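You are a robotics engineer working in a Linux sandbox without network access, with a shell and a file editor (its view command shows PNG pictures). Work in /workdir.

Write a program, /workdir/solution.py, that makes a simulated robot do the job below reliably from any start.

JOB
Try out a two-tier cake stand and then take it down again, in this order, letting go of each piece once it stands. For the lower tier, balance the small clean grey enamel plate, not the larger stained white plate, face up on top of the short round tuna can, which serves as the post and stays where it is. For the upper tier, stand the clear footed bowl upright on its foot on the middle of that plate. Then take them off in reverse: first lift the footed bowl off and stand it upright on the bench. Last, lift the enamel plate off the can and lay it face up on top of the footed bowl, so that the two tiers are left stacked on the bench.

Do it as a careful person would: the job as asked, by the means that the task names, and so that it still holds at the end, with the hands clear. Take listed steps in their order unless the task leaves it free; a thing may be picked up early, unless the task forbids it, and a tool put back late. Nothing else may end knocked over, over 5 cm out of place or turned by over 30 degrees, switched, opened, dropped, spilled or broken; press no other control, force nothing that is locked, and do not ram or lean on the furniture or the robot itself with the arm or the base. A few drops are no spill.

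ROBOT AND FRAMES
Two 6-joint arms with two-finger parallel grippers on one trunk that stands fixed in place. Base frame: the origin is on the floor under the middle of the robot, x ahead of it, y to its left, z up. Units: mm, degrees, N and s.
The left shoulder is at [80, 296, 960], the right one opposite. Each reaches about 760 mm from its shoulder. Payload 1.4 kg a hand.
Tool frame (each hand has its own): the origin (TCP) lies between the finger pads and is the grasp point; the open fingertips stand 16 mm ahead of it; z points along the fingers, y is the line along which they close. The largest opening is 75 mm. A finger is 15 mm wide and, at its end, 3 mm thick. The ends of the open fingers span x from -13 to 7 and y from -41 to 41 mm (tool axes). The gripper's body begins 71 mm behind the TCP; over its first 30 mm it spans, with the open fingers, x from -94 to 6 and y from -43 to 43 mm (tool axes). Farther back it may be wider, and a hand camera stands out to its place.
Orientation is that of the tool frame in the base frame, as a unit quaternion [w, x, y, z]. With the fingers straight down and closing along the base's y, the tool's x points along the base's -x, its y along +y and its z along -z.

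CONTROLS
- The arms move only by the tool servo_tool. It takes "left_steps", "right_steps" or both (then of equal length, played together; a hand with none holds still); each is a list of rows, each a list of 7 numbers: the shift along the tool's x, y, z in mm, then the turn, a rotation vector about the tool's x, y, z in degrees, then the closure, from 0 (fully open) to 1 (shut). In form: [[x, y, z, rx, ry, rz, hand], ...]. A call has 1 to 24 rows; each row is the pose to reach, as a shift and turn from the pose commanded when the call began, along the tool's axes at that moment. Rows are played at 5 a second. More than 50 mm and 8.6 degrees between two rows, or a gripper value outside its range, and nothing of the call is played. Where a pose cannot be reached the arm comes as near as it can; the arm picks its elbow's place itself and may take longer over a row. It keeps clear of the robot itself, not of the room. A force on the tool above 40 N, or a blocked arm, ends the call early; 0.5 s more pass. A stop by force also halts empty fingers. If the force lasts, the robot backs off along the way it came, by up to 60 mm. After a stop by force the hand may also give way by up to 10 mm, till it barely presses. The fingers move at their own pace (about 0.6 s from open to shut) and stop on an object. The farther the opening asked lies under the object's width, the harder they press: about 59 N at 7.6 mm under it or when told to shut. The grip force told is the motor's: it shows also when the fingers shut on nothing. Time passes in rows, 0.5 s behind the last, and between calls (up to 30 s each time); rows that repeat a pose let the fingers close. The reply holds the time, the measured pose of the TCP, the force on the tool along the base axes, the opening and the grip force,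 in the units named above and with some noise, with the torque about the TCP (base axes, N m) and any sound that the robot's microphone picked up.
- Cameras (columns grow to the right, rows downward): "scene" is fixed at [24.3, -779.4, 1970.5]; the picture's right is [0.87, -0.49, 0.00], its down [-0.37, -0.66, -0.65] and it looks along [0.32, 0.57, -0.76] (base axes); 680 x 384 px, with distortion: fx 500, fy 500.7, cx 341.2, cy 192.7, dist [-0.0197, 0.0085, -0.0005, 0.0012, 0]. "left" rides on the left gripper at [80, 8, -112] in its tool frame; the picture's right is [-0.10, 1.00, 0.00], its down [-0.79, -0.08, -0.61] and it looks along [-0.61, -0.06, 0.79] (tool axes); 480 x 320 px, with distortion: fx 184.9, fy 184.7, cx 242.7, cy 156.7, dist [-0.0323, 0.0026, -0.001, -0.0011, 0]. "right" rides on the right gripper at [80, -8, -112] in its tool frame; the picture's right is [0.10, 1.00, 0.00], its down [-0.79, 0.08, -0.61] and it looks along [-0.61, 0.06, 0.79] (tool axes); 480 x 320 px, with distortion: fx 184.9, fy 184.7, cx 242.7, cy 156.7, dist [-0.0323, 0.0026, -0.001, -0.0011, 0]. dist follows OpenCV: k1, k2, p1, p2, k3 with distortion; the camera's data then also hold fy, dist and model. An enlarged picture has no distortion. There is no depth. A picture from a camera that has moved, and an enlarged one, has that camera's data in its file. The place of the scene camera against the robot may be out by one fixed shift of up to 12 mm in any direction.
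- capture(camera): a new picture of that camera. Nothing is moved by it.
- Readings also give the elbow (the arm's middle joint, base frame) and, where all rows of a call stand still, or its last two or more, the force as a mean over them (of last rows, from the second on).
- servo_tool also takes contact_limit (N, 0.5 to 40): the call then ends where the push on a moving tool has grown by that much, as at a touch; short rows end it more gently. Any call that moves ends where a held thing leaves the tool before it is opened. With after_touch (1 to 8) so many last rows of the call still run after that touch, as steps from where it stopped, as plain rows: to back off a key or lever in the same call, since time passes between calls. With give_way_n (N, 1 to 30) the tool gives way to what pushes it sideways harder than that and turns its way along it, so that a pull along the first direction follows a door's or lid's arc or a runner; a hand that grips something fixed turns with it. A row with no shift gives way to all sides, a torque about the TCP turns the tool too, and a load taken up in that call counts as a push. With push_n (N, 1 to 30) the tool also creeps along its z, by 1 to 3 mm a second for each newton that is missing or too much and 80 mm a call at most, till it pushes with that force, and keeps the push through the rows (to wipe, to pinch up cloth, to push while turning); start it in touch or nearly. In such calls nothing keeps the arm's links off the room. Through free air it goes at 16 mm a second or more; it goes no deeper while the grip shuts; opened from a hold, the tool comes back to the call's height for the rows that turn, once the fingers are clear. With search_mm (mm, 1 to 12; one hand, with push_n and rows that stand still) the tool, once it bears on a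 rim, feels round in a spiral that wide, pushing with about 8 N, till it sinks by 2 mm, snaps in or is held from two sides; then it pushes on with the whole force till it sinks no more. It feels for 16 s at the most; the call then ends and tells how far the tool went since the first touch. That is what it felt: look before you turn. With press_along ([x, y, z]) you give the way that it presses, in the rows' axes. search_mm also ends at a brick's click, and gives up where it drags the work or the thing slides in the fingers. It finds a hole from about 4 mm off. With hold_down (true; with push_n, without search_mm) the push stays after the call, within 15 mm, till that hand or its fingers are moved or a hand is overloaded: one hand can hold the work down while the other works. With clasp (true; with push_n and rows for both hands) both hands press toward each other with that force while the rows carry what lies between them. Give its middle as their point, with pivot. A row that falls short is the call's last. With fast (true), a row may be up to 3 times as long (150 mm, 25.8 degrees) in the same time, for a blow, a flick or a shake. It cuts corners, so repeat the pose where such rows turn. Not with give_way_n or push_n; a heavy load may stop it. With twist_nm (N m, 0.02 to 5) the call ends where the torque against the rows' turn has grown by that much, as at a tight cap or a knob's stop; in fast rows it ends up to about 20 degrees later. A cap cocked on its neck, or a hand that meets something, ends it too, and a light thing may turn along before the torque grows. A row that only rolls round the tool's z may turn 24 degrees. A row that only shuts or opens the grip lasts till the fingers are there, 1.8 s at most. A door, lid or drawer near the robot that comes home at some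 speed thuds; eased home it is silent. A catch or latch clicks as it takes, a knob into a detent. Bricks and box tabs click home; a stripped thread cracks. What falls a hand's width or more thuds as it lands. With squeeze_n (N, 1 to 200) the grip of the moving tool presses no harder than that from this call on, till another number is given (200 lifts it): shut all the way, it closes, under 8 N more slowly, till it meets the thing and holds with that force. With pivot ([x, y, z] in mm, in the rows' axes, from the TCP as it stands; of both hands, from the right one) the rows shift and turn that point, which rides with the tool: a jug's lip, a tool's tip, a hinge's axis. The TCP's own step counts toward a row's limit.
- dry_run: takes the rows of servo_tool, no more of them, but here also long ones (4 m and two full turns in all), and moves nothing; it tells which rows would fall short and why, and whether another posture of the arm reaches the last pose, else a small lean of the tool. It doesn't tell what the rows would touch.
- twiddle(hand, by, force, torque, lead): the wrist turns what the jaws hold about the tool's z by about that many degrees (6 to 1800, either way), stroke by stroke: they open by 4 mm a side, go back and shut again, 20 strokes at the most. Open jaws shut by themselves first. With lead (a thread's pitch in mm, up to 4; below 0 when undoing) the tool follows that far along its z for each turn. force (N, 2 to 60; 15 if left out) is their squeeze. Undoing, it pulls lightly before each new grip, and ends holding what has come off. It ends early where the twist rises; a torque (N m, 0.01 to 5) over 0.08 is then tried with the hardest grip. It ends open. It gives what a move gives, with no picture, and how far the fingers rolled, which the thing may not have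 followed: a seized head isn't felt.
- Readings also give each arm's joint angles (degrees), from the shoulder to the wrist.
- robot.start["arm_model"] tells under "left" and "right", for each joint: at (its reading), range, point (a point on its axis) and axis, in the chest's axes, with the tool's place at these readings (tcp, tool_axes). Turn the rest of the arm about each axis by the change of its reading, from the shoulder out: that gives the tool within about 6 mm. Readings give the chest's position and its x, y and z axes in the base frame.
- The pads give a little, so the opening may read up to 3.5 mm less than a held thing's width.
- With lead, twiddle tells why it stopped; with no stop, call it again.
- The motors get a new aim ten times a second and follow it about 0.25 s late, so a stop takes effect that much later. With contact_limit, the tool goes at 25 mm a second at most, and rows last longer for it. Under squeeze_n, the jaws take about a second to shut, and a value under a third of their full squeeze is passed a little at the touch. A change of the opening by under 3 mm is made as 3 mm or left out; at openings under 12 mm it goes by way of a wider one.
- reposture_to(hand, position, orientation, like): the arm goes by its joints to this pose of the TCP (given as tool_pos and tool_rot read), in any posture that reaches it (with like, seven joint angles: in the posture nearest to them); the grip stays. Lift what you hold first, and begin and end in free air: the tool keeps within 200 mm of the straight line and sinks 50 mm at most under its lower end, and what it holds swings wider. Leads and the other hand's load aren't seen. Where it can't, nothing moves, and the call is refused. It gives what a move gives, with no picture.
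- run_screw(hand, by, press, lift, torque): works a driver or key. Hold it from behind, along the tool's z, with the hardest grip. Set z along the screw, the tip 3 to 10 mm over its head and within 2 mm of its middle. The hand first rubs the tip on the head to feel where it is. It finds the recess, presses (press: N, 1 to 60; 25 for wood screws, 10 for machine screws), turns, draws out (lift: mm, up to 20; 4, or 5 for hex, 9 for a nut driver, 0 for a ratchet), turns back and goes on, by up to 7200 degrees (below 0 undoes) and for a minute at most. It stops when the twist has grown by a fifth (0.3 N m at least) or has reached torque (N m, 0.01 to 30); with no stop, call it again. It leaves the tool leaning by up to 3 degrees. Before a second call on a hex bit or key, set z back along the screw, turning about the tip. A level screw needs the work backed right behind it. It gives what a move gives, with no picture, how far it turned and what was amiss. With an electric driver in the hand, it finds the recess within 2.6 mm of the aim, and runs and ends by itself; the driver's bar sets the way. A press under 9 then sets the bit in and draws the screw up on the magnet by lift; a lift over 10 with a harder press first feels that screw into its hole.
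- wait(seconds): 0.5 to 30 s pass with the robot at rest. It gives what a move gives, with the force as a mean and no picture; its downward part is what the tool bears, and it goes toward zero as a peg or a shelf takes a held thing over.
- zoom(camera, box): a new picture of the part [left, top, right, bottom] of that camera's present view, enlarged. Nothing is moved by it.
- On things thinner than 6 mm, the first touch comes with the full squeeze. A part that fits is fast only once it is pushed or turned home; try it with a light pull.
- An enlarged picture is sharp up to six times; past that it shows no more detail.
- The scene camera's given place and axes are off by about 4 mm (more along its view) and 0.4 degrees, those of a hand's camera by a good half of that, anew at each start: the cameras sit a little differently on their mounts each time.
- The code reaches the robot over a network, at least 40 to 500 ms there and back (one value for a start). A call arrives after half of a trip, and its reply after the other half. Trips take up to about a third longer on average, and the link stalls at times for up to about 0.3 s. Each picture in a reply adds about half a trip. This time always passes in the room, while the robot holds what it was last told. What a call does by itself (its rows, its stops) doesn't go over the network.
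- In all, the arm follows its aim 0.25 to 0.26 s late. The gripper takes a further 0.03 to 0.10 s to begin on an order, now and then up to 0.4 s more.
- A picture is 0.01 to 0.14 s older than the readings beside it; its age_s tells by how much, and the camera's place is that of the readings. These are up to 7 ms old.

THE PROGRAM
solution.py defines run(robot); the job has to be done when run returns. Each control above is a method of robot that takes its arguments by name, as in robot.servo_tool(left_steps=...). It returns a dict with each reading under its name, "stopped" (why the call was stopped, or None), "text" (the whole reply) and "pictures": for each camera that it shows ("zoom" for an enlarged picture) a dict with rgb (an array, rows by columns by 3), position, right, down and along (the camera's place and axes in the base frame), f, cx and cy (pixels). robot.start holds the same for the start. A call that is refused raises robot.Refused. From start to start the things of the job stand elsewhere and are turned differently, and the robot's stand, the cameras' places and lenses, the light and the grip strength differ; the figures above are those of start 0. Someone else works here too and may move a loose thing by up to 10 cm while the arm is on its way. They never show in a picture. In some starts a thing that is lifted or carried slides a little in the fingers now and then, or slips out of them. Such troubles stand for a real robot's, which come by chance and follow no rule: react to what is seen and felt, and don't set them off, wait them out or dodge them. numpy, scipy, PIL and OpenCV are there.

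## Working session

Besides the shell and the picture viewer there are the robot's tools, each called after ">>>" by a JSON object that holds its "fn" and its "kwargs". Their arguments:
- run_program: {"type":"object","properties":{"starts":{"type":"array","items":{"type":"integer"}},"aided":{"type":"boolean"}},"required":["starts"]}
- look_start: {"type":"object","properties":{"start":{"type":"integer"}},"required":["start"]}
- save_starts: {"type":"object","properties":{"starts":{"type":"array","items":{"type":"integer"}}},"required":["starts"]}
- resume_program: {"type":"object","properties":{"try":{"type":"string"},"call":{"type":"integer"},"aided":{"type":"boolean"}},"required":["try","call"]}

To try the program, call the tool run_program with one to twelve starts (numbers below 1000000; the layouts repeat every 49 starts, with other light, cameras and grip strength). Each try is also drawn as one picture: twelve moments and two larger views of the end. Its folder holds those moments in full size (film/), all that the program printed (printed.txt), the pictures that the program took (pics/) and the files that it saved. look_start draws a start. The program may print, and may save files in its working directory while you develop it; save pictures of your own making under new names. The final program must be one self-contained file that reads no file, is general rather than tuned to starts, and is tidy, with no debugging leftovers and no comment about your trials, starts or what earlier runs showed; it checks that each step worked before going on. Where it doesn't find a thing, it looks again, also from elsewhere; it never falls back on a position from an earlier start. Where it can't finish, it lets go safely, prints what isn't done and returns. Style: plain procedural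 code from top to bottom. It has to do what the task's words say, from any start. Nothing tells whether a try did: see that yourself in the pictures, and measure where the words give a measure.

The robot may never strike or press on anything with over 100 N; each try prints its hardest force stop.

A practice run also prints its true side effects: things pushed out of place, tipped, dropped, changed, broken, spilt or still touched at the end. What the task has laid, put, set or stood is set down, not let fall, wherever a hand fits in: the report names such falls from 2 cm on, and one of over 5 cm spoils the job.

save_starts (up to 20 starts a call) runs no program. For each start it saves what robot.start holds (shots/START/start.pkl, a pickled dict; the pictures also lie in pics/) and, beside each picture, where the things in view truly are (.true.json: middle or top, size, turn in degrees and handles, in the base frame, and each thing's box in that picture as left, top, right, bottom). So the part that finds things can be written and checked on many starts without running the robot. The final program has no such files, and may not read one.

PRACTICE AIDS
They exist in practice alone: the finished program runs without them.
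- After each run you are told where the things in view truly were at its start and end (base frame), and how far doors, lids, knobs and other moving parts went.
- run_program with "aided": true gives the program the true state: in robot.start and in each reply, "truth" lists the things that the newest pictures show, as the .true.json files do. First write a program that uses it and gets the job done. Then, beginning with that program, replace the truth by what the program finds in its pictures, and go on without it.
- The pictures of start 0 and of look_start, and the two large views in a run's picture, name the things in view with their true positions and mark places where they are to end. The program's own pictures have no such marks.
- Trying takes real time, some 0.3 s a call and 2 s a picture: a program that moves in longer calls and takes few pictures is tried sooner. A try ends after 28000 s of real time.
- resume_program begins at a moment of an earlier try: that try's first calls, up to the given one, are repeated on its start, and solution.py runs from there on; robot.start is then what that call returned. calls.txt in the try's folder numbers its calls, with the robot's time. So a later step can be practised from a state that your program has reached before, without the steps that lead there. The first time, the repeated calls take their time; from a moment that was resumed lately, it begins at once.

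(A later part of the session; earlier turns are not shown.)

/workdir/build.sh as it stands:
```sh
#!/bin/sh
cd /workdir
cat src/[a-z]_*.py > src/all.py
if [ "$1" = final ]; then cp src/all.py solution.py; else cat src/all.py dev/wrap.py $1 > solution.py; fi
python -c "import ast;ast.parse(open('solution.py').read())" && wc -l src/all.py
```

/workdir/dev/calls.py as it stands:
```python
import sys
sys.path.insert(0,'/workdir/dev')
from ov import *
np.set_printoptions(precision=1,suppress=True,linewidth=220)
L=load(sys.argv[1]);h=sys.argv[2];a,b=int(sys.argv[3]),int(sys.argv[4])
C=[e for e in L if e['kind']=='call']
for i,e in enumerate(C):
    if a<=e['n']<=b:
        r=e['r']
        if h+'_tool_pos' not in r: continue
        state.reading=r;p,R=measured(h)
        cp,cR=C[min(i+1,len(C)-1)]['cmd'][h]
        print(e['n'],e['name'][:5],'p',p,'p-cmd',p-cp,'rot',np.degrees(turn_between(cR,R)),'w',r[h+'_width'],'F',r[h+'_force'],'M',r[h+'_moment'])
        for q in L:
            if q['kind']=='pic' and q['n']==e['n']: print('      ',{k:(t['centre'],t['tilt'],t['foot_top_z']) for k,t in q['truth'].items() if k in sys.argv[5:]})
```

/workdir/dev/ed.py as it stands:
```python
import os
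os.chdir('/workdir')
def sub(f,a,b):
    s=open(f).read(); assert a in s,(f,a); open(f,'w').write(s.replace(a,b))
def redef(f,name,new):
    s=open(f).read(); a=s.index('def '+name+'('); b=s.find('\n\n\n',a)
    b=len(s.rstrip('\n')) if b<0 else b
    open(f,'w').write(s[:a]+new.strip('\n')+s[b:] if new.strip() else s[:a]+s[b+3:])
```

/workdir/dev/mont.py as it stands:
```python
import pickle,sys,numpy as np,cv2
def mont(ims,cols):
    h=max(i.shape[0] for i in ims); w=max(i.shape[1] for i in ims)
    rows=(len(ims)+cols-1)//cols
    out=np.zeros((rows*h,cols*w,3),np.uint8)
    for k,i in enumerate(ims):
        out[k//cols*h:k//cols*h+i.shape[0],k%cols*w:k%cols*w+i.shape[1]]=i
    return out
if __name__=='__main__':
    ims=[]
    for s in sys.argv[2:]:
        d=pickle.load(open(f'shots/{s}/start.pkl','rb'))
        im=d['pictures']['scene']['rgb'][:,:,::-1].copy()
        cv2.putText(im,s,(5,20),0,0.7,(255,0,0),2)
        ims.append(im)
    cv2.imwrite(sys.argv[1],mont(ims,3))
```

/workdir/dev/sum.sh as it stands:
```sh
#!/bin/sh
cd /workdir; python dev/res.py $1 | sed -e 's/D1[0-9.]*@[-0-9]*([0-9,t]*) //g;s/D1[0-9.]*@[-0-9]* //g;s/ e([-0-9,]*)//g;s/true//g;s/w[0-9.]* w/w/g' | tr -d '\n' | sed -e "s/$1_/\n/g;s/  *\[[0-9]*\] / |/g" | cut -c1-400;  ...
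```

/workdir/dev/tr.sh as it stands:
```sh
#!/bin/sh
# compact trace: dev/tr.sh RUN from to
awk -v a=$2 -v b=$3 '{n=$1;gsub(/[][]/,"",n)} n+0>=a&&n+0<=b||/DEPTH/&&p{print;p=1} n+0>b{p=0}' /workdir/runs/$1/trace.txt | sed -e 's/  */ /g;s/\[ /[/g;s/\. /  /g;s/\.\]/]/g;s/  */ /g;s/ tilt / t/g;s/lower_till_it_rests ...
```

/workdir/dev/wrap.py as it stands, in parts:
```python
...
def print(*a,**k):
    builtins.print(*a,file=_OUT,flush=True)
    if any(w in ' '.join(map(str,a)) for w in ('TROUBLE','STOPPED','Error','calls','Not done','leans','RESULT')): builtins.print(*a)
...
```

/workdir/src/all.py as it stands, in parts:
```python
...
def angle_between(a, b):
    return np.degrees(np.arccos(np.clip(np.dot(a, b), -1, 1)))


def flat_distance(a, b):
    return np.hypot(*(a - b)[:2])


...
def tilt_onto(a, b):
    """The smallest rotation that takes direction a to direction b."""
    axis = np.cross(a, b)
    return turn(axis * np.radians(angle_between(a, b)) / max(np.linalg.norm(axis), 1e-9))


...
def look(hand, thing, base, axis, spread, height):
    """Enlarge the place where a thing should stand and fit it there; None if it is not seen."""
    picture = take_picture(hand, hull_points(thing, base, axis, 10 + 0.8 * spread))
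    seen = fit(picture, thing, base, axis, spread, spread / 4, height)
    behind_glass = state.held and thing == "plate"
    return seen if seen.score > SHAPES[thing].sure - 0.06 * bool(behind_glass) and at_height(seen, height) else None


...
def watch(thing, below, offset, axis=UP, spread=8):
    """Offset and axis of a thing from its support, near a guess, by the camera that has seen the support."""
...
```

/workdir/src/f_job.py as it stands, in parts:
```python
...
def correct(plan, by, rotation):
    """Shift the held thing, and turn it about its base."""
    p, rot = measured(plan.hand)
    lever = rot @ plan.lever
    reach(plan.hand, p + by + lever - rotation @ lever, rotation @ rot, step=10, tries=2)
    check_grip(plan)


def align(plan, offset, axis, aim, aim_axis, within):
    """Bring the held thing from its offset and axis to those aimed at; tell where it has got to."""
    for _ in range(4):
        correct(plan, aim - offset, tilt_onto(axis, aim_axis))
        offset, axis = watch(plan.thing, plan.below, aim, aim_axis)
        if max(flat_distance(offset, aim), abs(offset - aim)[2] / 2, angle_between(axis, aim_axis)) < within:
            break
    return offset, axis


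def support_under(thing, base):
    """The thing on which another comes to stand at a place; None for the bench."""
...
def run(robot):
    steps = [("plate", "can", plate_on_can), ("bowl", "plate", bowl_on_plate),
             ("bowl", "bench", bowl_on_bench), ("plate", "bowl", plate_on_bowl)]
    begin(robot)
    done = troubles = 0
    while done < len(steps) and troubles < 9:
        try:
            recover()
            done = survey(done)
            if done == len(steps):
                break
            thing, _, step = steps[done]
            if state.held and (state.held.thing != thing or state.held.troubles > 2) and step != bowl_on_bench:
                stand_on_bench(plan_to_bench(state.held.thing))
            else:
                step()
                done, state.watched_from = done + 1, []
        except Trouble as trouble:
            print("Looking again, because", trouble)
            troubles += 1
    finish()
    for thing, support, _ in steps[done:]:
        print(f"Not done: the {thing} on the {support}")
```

>>> {"fn": "run_program", "kwargs": {"starts": [51,58,59,61,72,75,77,82,84,95], "aided": true}}

```text
start 51: the program ran to its end; ended at 510 s after 314 calls; force stops 0; side effects: none; picture: runs/045_start51/film.png
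truly, at the start (base frame, mm): enamel plate middle [538.0, 322.0, 913.0], turned -6.0 degrees; can of tuna middle [496.0, 156.0, 919.0], turned -173.0 degrees; footed trifle bowl middle [557.0, -203.0, 978.0], turned -61.0 degrees; tiled bench top [810.0, 170.0, 900.0], turned -90.0 degrees; cutlery drawer middle [636.0, -155.0, 746.0], slid to 0.1 (shut 0.0, open 380.0); towel drawer middle [636.0, 495.0, 746.0], slid to 0.0 (shut 0.0, open 380.0)
truly, at the end (base frame, mm): enamel plate middle [494.0, -66.0, 1037.0], turned -46.0 degrees; can of tuna middle [496.0, 156.0, 919.0], turned -173.0 degrees; footed trifle bowl middle [496.0, -66.0, 978.0], turned -45.0 degrees; tiled bench top [810.0, 170.0, 900.0], turned -90.0 degrees
truly, parts that move: cutlery drawer slides from 0 (shut) to 380 (open) mm: 0.1 at the start, 0.1 to 0.1 on the way, 0.1 at the end; towel drawer slides from 0 (shut) to 380 (open) mm: 0 at the start, 0 to 0 on the way, 0 at the end; kitchen scale tare button slides from 0 (shut) to 2 (open) mm: -0 at the start, -0 to -0 on the way, -0 at the end
[103] TROUBLE in bowl_on_plate : the bowl has to change hands on its way to the plate
calls 314 time 509.8 cpu 119

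start 58: the program ran to its end; ended at 475 s after 302 calls; force stops 0; side effects: none; picture: runs/045_start58/film.png
truly, at the start (base frame, mm): enamel plate middle [382.0, 226.0, 913.0], turned -92.0 degrees; can of tuna middle [514.0, 66.0, 919.0], turned -4.0 degrees; footed trifle bowl middle [445.0, -142.0, 978.0], turned -83.0 degrees; tiled bench top [710.0, 70.0, 900.0], turned -90.0 degrees; mug middle [650.0, 370.0, 947.0], turned -120.0 degrees; towel drawer middle [536.0, 395.0, 746.0], slid to 0.0 (shut 0.0, open 380.0); cereal bowl middle [670.0, 150.0, 934.0], turned -90.0 degrees
truly, at the end (base frame, mm): enamel plate middle [467.0, 267.0, 1037.0], turned -78.0 degrees; can of tuna middle [514.0, 66.0, 919.0], turned -4.0 degrees; footed trifle bowl middle [469.0, 266.0, 978.0], turned -92.0 degrees; tiled bench top [710.0, 70.0, 900.0], turned -90.0 degrees
truly, parts that move: towel drawer slides from 0 (shut) to 380 (open) mm: 0 at the start, 0 to 0 on the way, 0 at the end; kitchen scale tare button slides from 0 (shut) to 2 (open) mm: -0 at the start, -0 to -0 on the way, -0 at the end; cutlery drawer slides from 0 (shut) to 380 (open) mm: 0.1 at the start, 0.1 to 0.1 on the way, 0.1 at the end; kettle lid turns from 0 (shut) to 82 (open) degrees: -0 at the start, -0 to -0 on the way, -0 at the end; toaster browning dial turns from 0 (shut) to 250 (open) degrees: 100 at the start, 100 to 100 on the way, 100 at the end; toaster lever slides from 0 (shut) to 76 (open) mm: -0 at the start, -0 to -0 on the way, -0 at the end
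   [163] STOPPED stopped in row 13 (left hand): the held thing left the tool; the commanded pose is now the measured one
[163] TROUBLE in plate_on_bowl/carry : the left hand was stopped: stopped in row 13 (left hand): the held thing left the tool; the commanded pose is now the measured one
calls 302 time 474.8 cpu 103

start 59: the program ran to its end; ended at 518 s after 275 calls; force stops 0; side effects: none; picture: runs/045_start59/film.png
truly, at the start (base frame, mm): enamel plate middle [541.0, 277.0, 913.0], turned 33.0 degrees; can of tuna middle [526.0, 97.0, 919.0], turned -75.0 degrees; footed trifle bowl middle [505.0, -117.0, 978.0], turned -86.0 degrees; tiled bench top [810.0, 170.0, 900.0], turned -90.0 degrees; cutlery drawer middle [636.0, -155.0, 746.0], slid to 0.1 (shut 0.0, open 380.0); towel drawer middle [636.0, 495.0, 746.0], slid to 0.0 (shut 0.0, open 380.0)
truly, at the end (base frame, mm): enamel plate middle [509.0, 296.0, 1037.0], turned 11.0 degrees; can of tuna middle [526.0, 97.0, 919.0], turned -75.0 degrees; footed trifle bowl middle [510.0, 295.0, 978.0], turned -65.0 degrees; tiled bench top [810.0, 170.0, 900.0], turned -90.0 degrees
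truly, parts that move: cutlery drawer slides from 0 (shut) to 380 (open) mm: 0.1 at the start, 0.1 to 0.1 on the way, 0.1 at the end; towel drawer slides from 0 (shut) to 380 (open) mm: 0 at the start, 0 to 0 on the way, 0 at the end
calls 275 time 517.4 cpu 115

start 61: the program ran to its end; ended at 507 s after 294 calls; force stops 0; side effects: none; picture: runs/045_start61/film.png
truly, at the start (base frame, mm): enamel plate middle [501.0, 186.0, 913.0], turned -23.0 degrees; can of tuna middle [578.0, 12.0, 919.0], turned 85.0 degrees; footed trifle bowl middle [473.0, -245.0, 978.0], turned -100.0 degrees; towel drawer middle [586.0, 345.0, 746.0], slid to 0.0 (shut 0.0, open 380.0); cutlery drawer middle [586.0, -305.0, 746.0], slid to 0.1 (shut 0.0, open 380.0); mug middle [700.0, 320.0, 947.0], turned -120.0 degrees; mug middle [710.0, -280.0, 947.0], turned 110.0 degrees
truly, at the end (base frame, mm): enamel plate middle [508.0, 209.0, 1036.0], turned -42.0 degrees; can of tuna middle [578.0, 12.0, 919.0], turned 85.0 degrees; footed trifle bowl middle [510.0, 209.0, 978.0], turned -93.0 degrees; tiled bench top [760.0, 20.0, 900.0], turned -90.0 degrees
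truly, parts that move: towel drawer slides from 0 (shut) to 380 (open) mm: 0 at the start, 0 to 0 on the way, 0 at the end; cutlery drawer slides from 0 (shut) to 380 (open) mm: 0.1 at the start, 0.1 to 0.1 on the way, 0.1 at the end; toaster browning dial turns from 0 (shut) to 250 (open) degrees: 100 at the start, 100 to 100 on the way, 100 at the end; kitchen scale tare button slides from 0 (shut) to 2 (open) mm: -0 at the start, -0 to -0 on the way, -0 at the end; kettle lid turns from 0 (shut) to 82 (open) degrees: -0 at the start, -0 to -0 on the way, -0 at the end; toaster cancel button slides from 0 (shut) to 2 (open) mm: -0 at the start, -0 to -0 on the way, -0 at the end; toaster lever slides from 0 (shut) to 76 (open) mm: -0 at the start, -0 to -0 on the way, -0 at the end
[70] TROUBLE in bowl_on_plate/take/sight : the bowl is not where it was
calls 294 time 506.8 cpu 152

start 72: the program ran to its end; ended at 546 s after 319 calls; force stops 0; side effects: none; picture: runs/045_start72/film.png
truly, at the start (base frame, mm): enamel plate middle [552.0, 297.0, 913.0], turned 41.0 degrees; can of tuna middle [555.0, 107.0, 919.0], turned -180.0 degrees; footed trifle bowl middle [526.0, -165.0, 978.0], turned -87.0 degrees; tiled bench top [810.0, 170.0, 900.0], turned -90.0 degrees; cutlery drawer middle [636.0, -155.0, 746.0], slid to 0.1 (shut 0.0, open 380.0); towel drawer middle [636.0, 495.0, 746.0], slid to 0.0 (shut 0.0, open 380.0)
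truly, at the end (base frame, mm): enamel plate middle [501.0, 299.0, 1037.0], turned 21.0 degrees; can of tuna middle [555.0, 107.0, 919.0], turned -180.0 degrees; footed trifle bowl middle [502.0, 299.0, 978.0], turned -79.0 degrees; tiled bench top [810.0, 170.0, 900.0], turned -90.0 degrees
truly, parts that move: cutlery drawer slides from 0 (shut) to 380 (open) mm: 0.1 at the start, 0.1 to 0.1 on the way, 0.1 at the end; towel drawer slides from 0 (shut) to 380 (open) mm: 0 at the start, 0 to 0 on the way, 0 at the end; kettle lid turns from 0 (shut) to 82 (open) degrees: -0 at the start, -0 to -0 on the way, -0 at the end; kitchen scale tare button slides from 0 (shut) to 2 (open) mm: -0 at the start, -0 to -0 on the way, -0 at the end; toaster browning dial turns from 0 (shut) to 250 (open) degrees: 100 at the start, 100 to 100 on the way, 100 at the end
[101] TROUBLE in bowl_on_plate : the bowl has to change hands on its way to the plate
calls 319 time 545.9 cpu 118

start 75: the program ran to its end; ended at 485 s after 263 calls; force stops 0; side effects: none; picture: runs/045_start75/film.png
truly, at the start (base frame, mm): enamel plate middle [511.0, 112.0, 913.0], turned -20.0 degrees; can of tuna middle [624.0, -240.0, 919.0], turned -63.0 degrees; footed trifle bowl middle [560.0, -400.0, 978.0], turned -90.0 degrees; tiled bench top [810.0, -130.0, 900.0], turned -90.0 degrees; towel drawer middle [636.0, 195.0, 746.0], slid to 0.0 (shut 0.0, open 380.0); cutlery drawer middle [636.0, -455.0, 746.0], slid to 0.1 (shut 0.0, open 380.0)
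truly, at the end (base frame, mm): enamel plate middle [521.0, 19.0, 1037.0], turned -56.0 degrees; can of tuna middle [624.0, -240.0, 919.0], turned -63.0 degrees; footed trifle bowl middle [522.0, 19.0, 978.0], turned -68.0 degrees; tiled bench top [810.0, -130.0, 900.0], turned -90.0 degrees
truly, parts that move: towel drawer slides from 0 (shut) to 380 (open) mm: 0 at the start, 0 to 0 on the way, 0 at the end; cutlery drawer slides from 0 (shut) to 380 (open) mm: 0.1 at the start, 0.1 to 0.1 on the way, 0.1 at the end; kettle lid turns from 0 (shut) to 82 (open) degrees: -0 at the start, -0 to -0 on the way, -0 at the end; toaster browning dial turns from 0 (shut) to 250 (open) degrees: 100 at the start, 100 to 100 on the way, 100 at the end; kitchen scale tare button slides from 0 (shut) to 2 (open) mm: -0 at the start, -0 to -0 on the way, -0 at the end
calls 263 time 484.5 cpu 97

start 77: the program ran to its end; ended at 446 s after 291 calls; force stops 0; side effects: none; picture: runs/045_start77/film.png
truly, at the start (base frame, mm): enamel plate middle [513.0, 242.0, 913.0], turned -17.0 degrees; can of tuna middle [544.0, 35.0, 919.0], turned -49.0 degrees; footed trifle bowl middle [466.0, -215.0, 978.0], turned -43.0 degrees; tiled bench top [760.0, 70.0, 900.0], turned -90.0 degrees; towel drawer middle [586.0, 395.0, 746.0], slid to 0.0 (shut 0.0, open 380.0); cutlery drawer middle [586.0, -255.0, 746.0], slid to 0.1 (shut 0.0, open 380.0); mug middle [700.0, 370.0, 947.0], turned -120.0 degrees; cereal bowl middle [720.0, 150.0, 934.0], turned -90.0 degrees; mug middle [710.0, -230.0, 947.0], turned 110.0 degrees
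truly, at the end (base frame, mm): enamel plate middle [514.0, 235.0, 1037.0], turned -39.0 degrees; can of tuna middle [544.0, 35.0, 919.0], turned -49.0 degrees; footed trifle bowl middle [515.0, 234.0, 978.0], turned -44.0 degrees; tiled bench top [760.0, 70.0, 900.0], turned -90.0 degrees
truly, parts that move: towel drawer slides from 0 (shut) to 380 (open) mm: 0 at the start, 0 to 0 on the way, 0 at the end; cutlery drawer slides from 0 (shut) to 380 (open) mm: 0.1 at the start, 0.1 to 0.1 on the way, 0.1 at the end; toaster browning dial turns from 0 (shut) to 250 (open) degrees: 100 at the start, 100 to 100 on the way, 100 at the end; kitchen scale tare button slides from 0 (shut) to 2 (open) mm: -0 at the start, -0 to -0 on the way, -0 at the end; kettle lid turns from 0 (shut) to 82 (open) degrees: -0 at the start, -0 to -0 on the way, -0 at the end; toaster lever slides from 0 (shut) to 76 (open) mm: -0 at the start, -0 to -0 on the way, -0 at the end
calls 291 time 445.8 cpu 95

start 82: the program ran to its end; ended at 540 s after 343 calls; force stops 0; side effects: none; picture: runs/045_start82/film.png
truly, at the start (base frame, mm): enamel plate middle [458.0, 190.0, 913.0], turned 145.0 degrees; can of tuna middle [539.0, 4.0, 919.0], turned -111.0 degrees; footed trifle bowl middle [487.0, -339.0, 978.0], turned -7.0 degrees; tiled bench top [760.0, 20.0, 900.0], turned -90.0 degrees; towel drawer middle [586.0, 345.0, 746.0], slid to 0.0 (shut 0.0, open 380.0); cutlery drawer middle [586.0, -305.0, 746.0], slid to 0.1 (shut 0.0, open 380.0); mug middle [700.0, 320.0, 947.0], turned -120.0 degrees; mug middle [710.0, -280.0, 947.0], turned 110.0 degrees
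truly, at the end (base frame, mm): enamel plate middle [495.0, -210.0, 1037.0], turned 128.0 degrees; can of tuna middle [539.0, 4.0, 919.0], turned -111.0 degrees; footed trifle bowl middle [497.0, -210.0, 978.0], turned -7.0 degrees; tiled bench top [760.0, 20.0, 900.0], turned -90.0 degrees
truly, parts that move: towel drawer slides from 0 (shut) to 380 (open) mm: 0 at the start, 0 to 0 on the way, 0 at the end; cutlery drawer slides from 0 (shut) to 380 (open) mm: 0.1 at the start, 0.1 to 0.1 on the way, 0.1 at the end; kettle lid turns from 0 (shut) to 82 (open) degrees: -0 at the start, -0 to -0 on the way, -0 at the end; kitchen scale tare button slides from 0 (shut) to 2 (open) mm: -0 at the start, -0 to -0 on the way, -0 at the end
[96] TROUBLE in bowl_on_plate/align/watch : the plate is not where it was
calls 343 time 540.2 cpu 105

start 84: the program ran to its end; ended at 631 s after 347 calls; force stops 0; side effects: none; picture: runs/045_start84/film.png
truly, at the start (base frame, mm): enamel plate middle [532.0, 366.0, 913.0], turned -80.0 degrees; can of tuna middle [625.0, 114.0, 919.0], turned 112.0 degrees; footed trifle bowl middle [517.0, -158.0, 978.0], turned -129.0 degrees; tiled bench top [810.0, 170.0, 900.0], turned -90.0 degrees; cutlery drawer middle [636.0, -155.0, 746.0], slid to 0.1 (shut 0.0, open 380.0); towel drawer middle [636.0, 495.0, 746.0], slid to 0.0 (shut 0.0, open 380.0)
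truly, at the end (base frame, mm): enamel plate middle [489.0, -82.0, 1036.0], turned -146.0 degrees; can of tuna middle [625.0, 114.0, 919.0], turned 112.0 degrees; footed trifle bowl middle [491.0, -83.0, 978.0], turned -156.0 degrees; tiled bench top [810.0, 170.0, 900.0], turned -90.0 degrees
truly, parts that move: cutlery drawer slides from 0 (shut) to 380 (open) mm: 0.1 at the start, 0.1 to 0.1 on the way, 0.1 at the end; towel drawer slides from 0 (shut) to 380 (open) mm: 0 at the start, 0 to 0 on the way, 0 at the end; kitchen scale tare button slides from 0 (shut) to 2 (open) mm: -0 at the start, -0 to -0 on the way, -0 at the end
[72] TROUBLE in bowl_on_plate/take/sight : the bowl is not where it was
[118] TROUBLE in bowl_on_plate : the bowl has to change hands on its way to the plate
calls 347 time 630.8 cpu 154

start 95: the program ran to its end; ended at 497 s after 312 calls; force stops 0; side effects: none; picture: runs/045_start95/film.png
truly, at the start (base frame, mm): enamel plate middle [511.0, 247.0, 913.0], turned 14.0 degrees; can of tuna middle [572.0, 74.0, 919.0], turned 147.0 degrees; footed trifle bowl middle [524.0, -251.0, 978.0], turned -74.0 degrees; tiled bench top [760.0, 20.0, 900.0], turned -90.0 degrees; towel drawer middle [586.0, 345.0, 746.0], slid to 0.0 (shut 0.0, open 380.0); cutlery drawer middle [586.0, -305.0, 746.0], slid to 0.1 (shut 0.0, open 380.0); mug middle [700.0, 320.0, 947.0], turned -120.0 degrees; mug middle [710.0, -280.0, 947.0], turned 110.0 degrees
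truly, at the end (base frame, mm): enamel plate middle [498.0, 272.0, 1037.0], turned 11.0 degrees; can of tuna middle [572.0, 74.0, 919.0], turned 147.0 degrees; footed trifle bowl middle [500.0, 272.0, 978.0], turned -93.0 degrees; tiled bench top [760.0, 20.0, 900.0], turned -90.0 degrees
truly, parts that move: towel drawer slides from 0 (shut) to 380 (open) mm: 0 at the start, 0 to 0 on the way, 0 at the end; cutlery drawer slides from 0 (shut) to 380 (open) mm: 0.1 at the start, 0.1 to 0.1 on the way, 0.1 at the end; kitchen scale tare button slides from 0 (shut) to 2 (open) mm: -0 at the start, -0 to -0 on the way, -0 at the end; kettle lid turns from 0 (shut) to 82 (open) degrees: -0 at the start, -0 to -0 on the way, -0 at the end; toaster browning dial turns from 0 (shut) to 250 (open) degrees: 100 at the start, 100 to 100 on the way, 100 at the end; toaster lever slides from 0 (shut) to 76 (open) mm: -0 at the start, -0 to -0 on the way, -0 at the end
calls 312 time 496.7 cpu 119
```

```bash
cd /workdir; dev/sum.sh 045; dev/tr.sh 045_start58 140 215; echo; dev/tr.sh 045_start82 70 135
```

```text
start51 |plate l-1/22 w4.2 (-1,-0,38)t0 |bowl r1/50 w4.5 ![103]bowl_on_plate |bowl l1/26 w6.6 (1,-1,15)t1 (1,-1,15)t1 |bowl l1/26 w8.2 bench t2 |plate l1/22 w4.2 (-3,0,125)t4
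start58 |plate l-1/22 w3.2 (1,1,38)t0 |bowl r-1/22 w4.8 (0,1,15)t1 (-0,1,15)t1 |bowl l1/30 w6.7 bench t1 |plate l1/22 w3.6 ![163]carry |plate l1/22 w3.8 (-3,1,125)t4
start59 |plate l1/22 w3.5 (-0,-0,38)t0 |bowl r-1/22 w7.0 (1,0,15)t1 (2,0,15)t1 |bowl l-1/30 w6.9 bench t1 |plate l1/22 w3.6 (-2,1,125)t4
start61 |plate l-1/22 w3.5 (4,1,38)t0 |bowl r-1/22 ![70]sight |bowl r-1/22 w8.6 (1,1,15)t0 (0,-1,15)t0 |bowl l1/22 w10.1 bench t7 |plate l1/22 w3.9 (-3,-0,124)t5
start72 |plate l1/22 w3.5 (-1,1,38)t0 |bowl r-1/50 w4.4 ![101]bowl_on_plate |bowl l1/22 w8.8 (1,-0,15)t1 (1,-1,15)t1 |bowl l1/30 w6.0 bench t1 |plate l1/22 w4.0 (-2,1,125)t4
start75 |plate r-1/22 w3.5 (1,0,38)t0 |bowl r-1/26 w6.1 (1,1,15)t3 (1,3,15)t3 |bowl r-1/26 w2.0 bench t2 |plate r1/22 w4.1 (-2,0,125)t4
start77 |plate l-1/22 w3.8 (-0,2,38)t0 |bowl r-1/26 w8.1 (1,1,15)t2 (2,2,15)t2 |bowl l1/30 w6.7 bench t1 |plate l1/22 w3.8 (-2,2,125)t5
start82 |plate r1/22 w3.6 (-0,-3,38)t0 |bowl r-1/26 w8.0 (-11,26,132)t6 ![96]watch w6.8 (1,1,15)t2 (1,1,15)t2 |bowl r-1/26 w7.2 bench t3 |plate r1/22 w3.4 (-3,-0,125)t4
start84 |plate l1/22 w4.3 (-0,4,38)t0 |bowl r-1/50 ![72]sight |bowl r1/40 w3.6 ![118]bowl_on_plate |bowl l-1/22 w7.0 (1,1,15)t1 (1,-2,15)t1 |bowl l-1/22 w7.5 bench t6 |plate l1/22 w3.4 (-3,1,124)t6
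start95 |plate r1/22 w3.2 (-6,-6,38)t0 |bowl r-1/22 w10.1 (1,1,15)t3 (2,2,15)t3 |bowl l1/30 w6.7 bench t4 |plate l1/22 w3.6 (-3,0,125)t4

[141] lower z 1031.7 cmd 1029.5 held [464.2 272.4 891.8] | bowl c[463 272 979] t1 z899.0
[148] locate bowl [460.9 273.7 900 ] h899 0.56 b.56 | bowl c[463 271 978] t0 z900.0
[150] locate plate [515.6 65.7 938 ] h937 0.74 p.74 | plate c[516 67 951] t0 z938.0
[150] plan_move plate left side 1 slope 22 bearing -5.0 merit 1.36
[154] sight left plate [519.6 71.8 938 ] lean 1.9 h 934| 0.78 | plate c[516 67 951] t0 z938.0
[157] look_again 0.82 lean 2.4 h 938
[162] take w 3.6
 [163] STOPPED stopped in row 13 (left hand): the held thing left the tool; the commanded pose is now the measured one
[163] TROUBLE in plate_on_bowl/carry : the left hand was stopped: stopped in row 13 (left hand): the held thing left the tool; the
[171] locate bowl [460.7 273.6 900 ] h899 0.56 b.56 | bowl c[463 271 978] t0 z900.0
[173] locate plate [512.9 59.3 938 ] h938 0.78 p.78 | plate c[516 60 951] t0 z938.0
[173] plan_move plate left side 1 slope 22 bearing -5.0 merit 1.36
[177] sight left plate [521.3 65.4 938 ] lean 2.8 h 935| 0.76 | plate c[516 60 951] t0 z938.0
[180] look_again 0.84 lean 2.4 h 938
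[185] take w 3.8
[188] carry w 3.8 bearing -5
[189] plan_watch right bearing 90 slope 29 dist 360
[193] sight right bowl [459.2 276.2 900 ] lean 3.1 h 890| 0.57 | bowl c[463 271 978] t0 z900.0
[194] watch [-11.3 -1.6 194.3] t3.2 p.78 b.56 | TRUE [-11 -1 198] t3 err [-1 -1 -3] bowlyaw -92
[196] watch [-6.9 5.6 169.4] t17.4 p.77 b.58 | TRUE [-7 0 174] t18 err [0 5 -5] bowlyaw -92
[199] watch [-7.7 1.3 172 ] t18.1 p.77 b.57 | TRUE [-7 -4 176] t18 err [-1 5 -4] bowlyaw -92
[201] watch [-10.2 1.2 144.5] t18.7 p.77 b.56 | TRUE [-10 -4 149] t19 err [-0 5 -5] bowlyaw -92
[215] lower z 1059.6 cmd 1057.4

[71] sight right bowl [485.1 -308.7 900 ] lean 4.3 h 895| 0.60 | bowl c[487 -339 978] t0 z900.0
[74] look_again 0.58 lean 4.1 h 895
[76] look_again 0.62 lean 4.5 h 891
[81] take w 8.2
[84] carry w 8.0 bearing 5
[86] plan_watch left bearing -30 slope 29 dist 300
[89] sight left plate [538.5 5.4 938 ] lean 4.3 h 934| 0.65 | plate c[539 1 951] t0 z938.0
[93] watch [4.8 25.3 124.5] t8.6 b.43 p.74 | TRUE [-11 26 132] t6 err [16 -1 -8]
[96] TROUBLE in bowl_on_plate/align/watch : the plate is not where it was
[105] locate plate [536.9 11 938 ] h941 0.60 p.60 | plate c[534 3 951] t0 z938.0
[106] take w 6.8
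[110] carry w 6.8 bearing 5
[112] plan_watch left bearing -75 slope 29 dist 300
[116] sight left plate [544 19.9 938 ] lean 3.5 h 954| 0.72 | plate c[534 3 951] t0 z938.0
[117] watch [0.2 9.4 90.9] t10.4 b.42 p.68 | TRUE [-4 25 103] t7 err [4 -16 -12]
[120] watch [-2.8 13.3 49.5] t5.2 b.57 p.59 | TRUE [-3 11 49] t4 err [-0 2 1]
[123] watch [1.3 -2.3 40.7] t0.8 b.54 p.62 | TRUE [1 -4 41] t1 err [0 1 0]
[126] watch [-0.1 -0.2 22.7] t0.3 b.55 p.64 | TRUE [-1 -1 22] t1 err [1 0 1]
[129] watch [2.7 0.9 15.1] t1.0 b.55 p.62 | TRUE [1 1 15] t2 err [2 -0 1]
[133] watch [2.7 0.7 15.1] t0.9 b.57 p.63 | TRUE [1 1 15] t2 err [2 -0 1]
```

```bash
cd /workdir; python dev/calls.py 045_start82 right 84 100 bowl plate | cut -c1-250; python dev/ov.py c3 s0.85 045_start82 93 96 117
```

```text
84 servo p [ 559.2  -75.1 1164.2] p-cmd [-5.  -5.2 -6.3] rot [-1.9  1.5  0.7] w 8.0 F [2.6, 0.5, 2.4] M [-0.2, 0.04, 0.07]
85 servo p [ 560.9  -73.2 1121.4] p-cmd [ -3.3  -3.3 -29.4] rot [-3.2  4.   0.7] w 8.0 F [-6.4, -3.9, -8.7] M [-0.15, -0.05, 0.08]
86 servo p [ 562.5  -72.7 1144.5] p-cmd [ -1.7  -2.8 -29.6] rot [-3.5  4.5  0.6] w 6.8 F [8.6, 4.1, 4.2] M [-0.21, 0.15, 0.02]
87 servo p [ 561.1  -73.  1151.8] p-cmd [ -3.1  -3.1 -22.3] rot [-2.9  3.6  0.7] w 6.8 F [4.5, 3.0, 3.3] M [-0.22, 0.11, 0.1]
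90 servo p [ 560.5  -73.7 1156.5] p-cmd [ -3.7  -3.8 -10.4] rot [-1.9  1.5  0.5] w 6.8 F [-10.1, -6.1, -10.6] M [-0.06, -0.19, 0.05]
91 servo p [ 560.2  -73.3 1124.2] p-cmd [ -4.   -3.4 -30.8] rot [-3.4  4.3  0.6] w 6.8 F [-5.1, -3.2, -7.7] M [-0.13, -0.01, 0.05]
92 servo p [ 560.7  -73.  1150.2] p-cmd [ -3.2  -2.9 -25. ] rot [-3.3  4.1  0.7] w 6.8 F [5.8, 3.1, 2.2] M [-0.21, 0.19, 0.08]
94 servo p [ 543.7  -78.1 1100. ] p-cmd [ 0.4  2.1 -1.6] rot [ 2.1 -0.4 -0.1] w 6.8 F [-4.6, -3.8, -4.8] M [0.19, -0.03, -0.06]
95 servo p [ 538.8  -84.3 1081.4] p-cmd [-0.8  1.   3.1] rot [ 1.3 -0.5  0. ] w 6.8 F [-1.5, -0.6, 0.4] M [0.13, 0.08, 0.01]
97 servo p [ 534.5  -88.1 1096. ] p-cmd [ -5.1  -2.8 -12.3] rot [-1.   2.   0.3] w 6.8 F [-1.9, -1.8, -4.4] M [-0.03, -0.04, 0.05]
98 servo p [ 509.8  -89.  1112.5] p-cmd [  0.1  -1.1 -15.8] rot [-1.9  2.2  0.7] w 6.8 F [4.8, 2.2, 0.3] M [-0.1, -0.09, 0.09]
99 servo p [ 509.6  -88.9 1112.5] p-cmd [ -0.1  -1.  -15.8] rot [-1.9  2.2  0.7] w 6.8 F [4.8, 2.6, 0.5] M [-0.08, -0.06, 0.09]
100 servo p [ 509.5  -88.9 1112.4] p-cmd [ -0.2  -1.  -15.9] rot [-1.9  2.2  0.7] w 6.8 F [3.5, 2.3, 0.8] M [-0.12, -0.04, 0.07]
```

View /workdir/view/z.png

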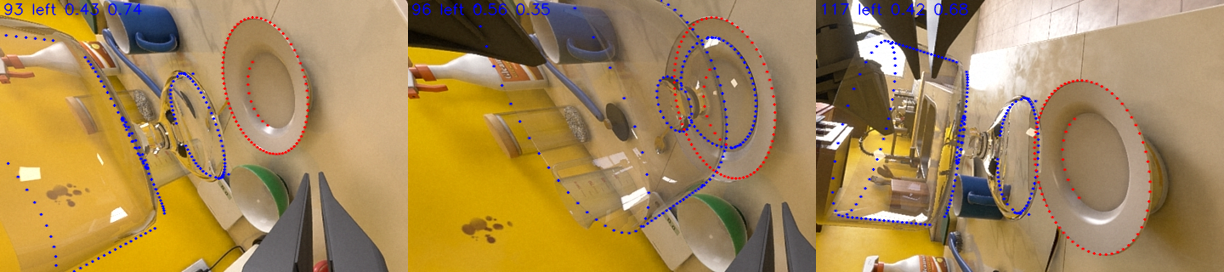

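```bash
cd /workdir; cat > /tmp/e.py <<'E'
exec(open('dev/ed.py').read())
redef('src/f_job.py','align','''
def align(plan, offset, axis, aim, aim_axis, within):
    """Bring the held thing from its offset and axis to those aimed at, a little lower at each look."""
    for _ in range(5):
        step = np.r_[aim[:2], max(aim[2], offset[2] - 35)]
        correct(plan, step - offset, tilt_onto(axis, aim_axis))
        offset, axis = watch(plan.thing, plan.below, step, aim_axis)
        if max(flat_distance(offset, aim), abs(offset - aim)[2] / 2, angle_between(axis, aim_axis)) < within:
            break
    return offset, axis
''')
sub('src/f_job.py','        except Trouble as trouble:\n            print("Looking','        except (Trouble, robot.Refused) as trouble:\n            print("Looking')
E
python /tmp/e.py && ./build.sh
```

```text
1180 src/all.py
```

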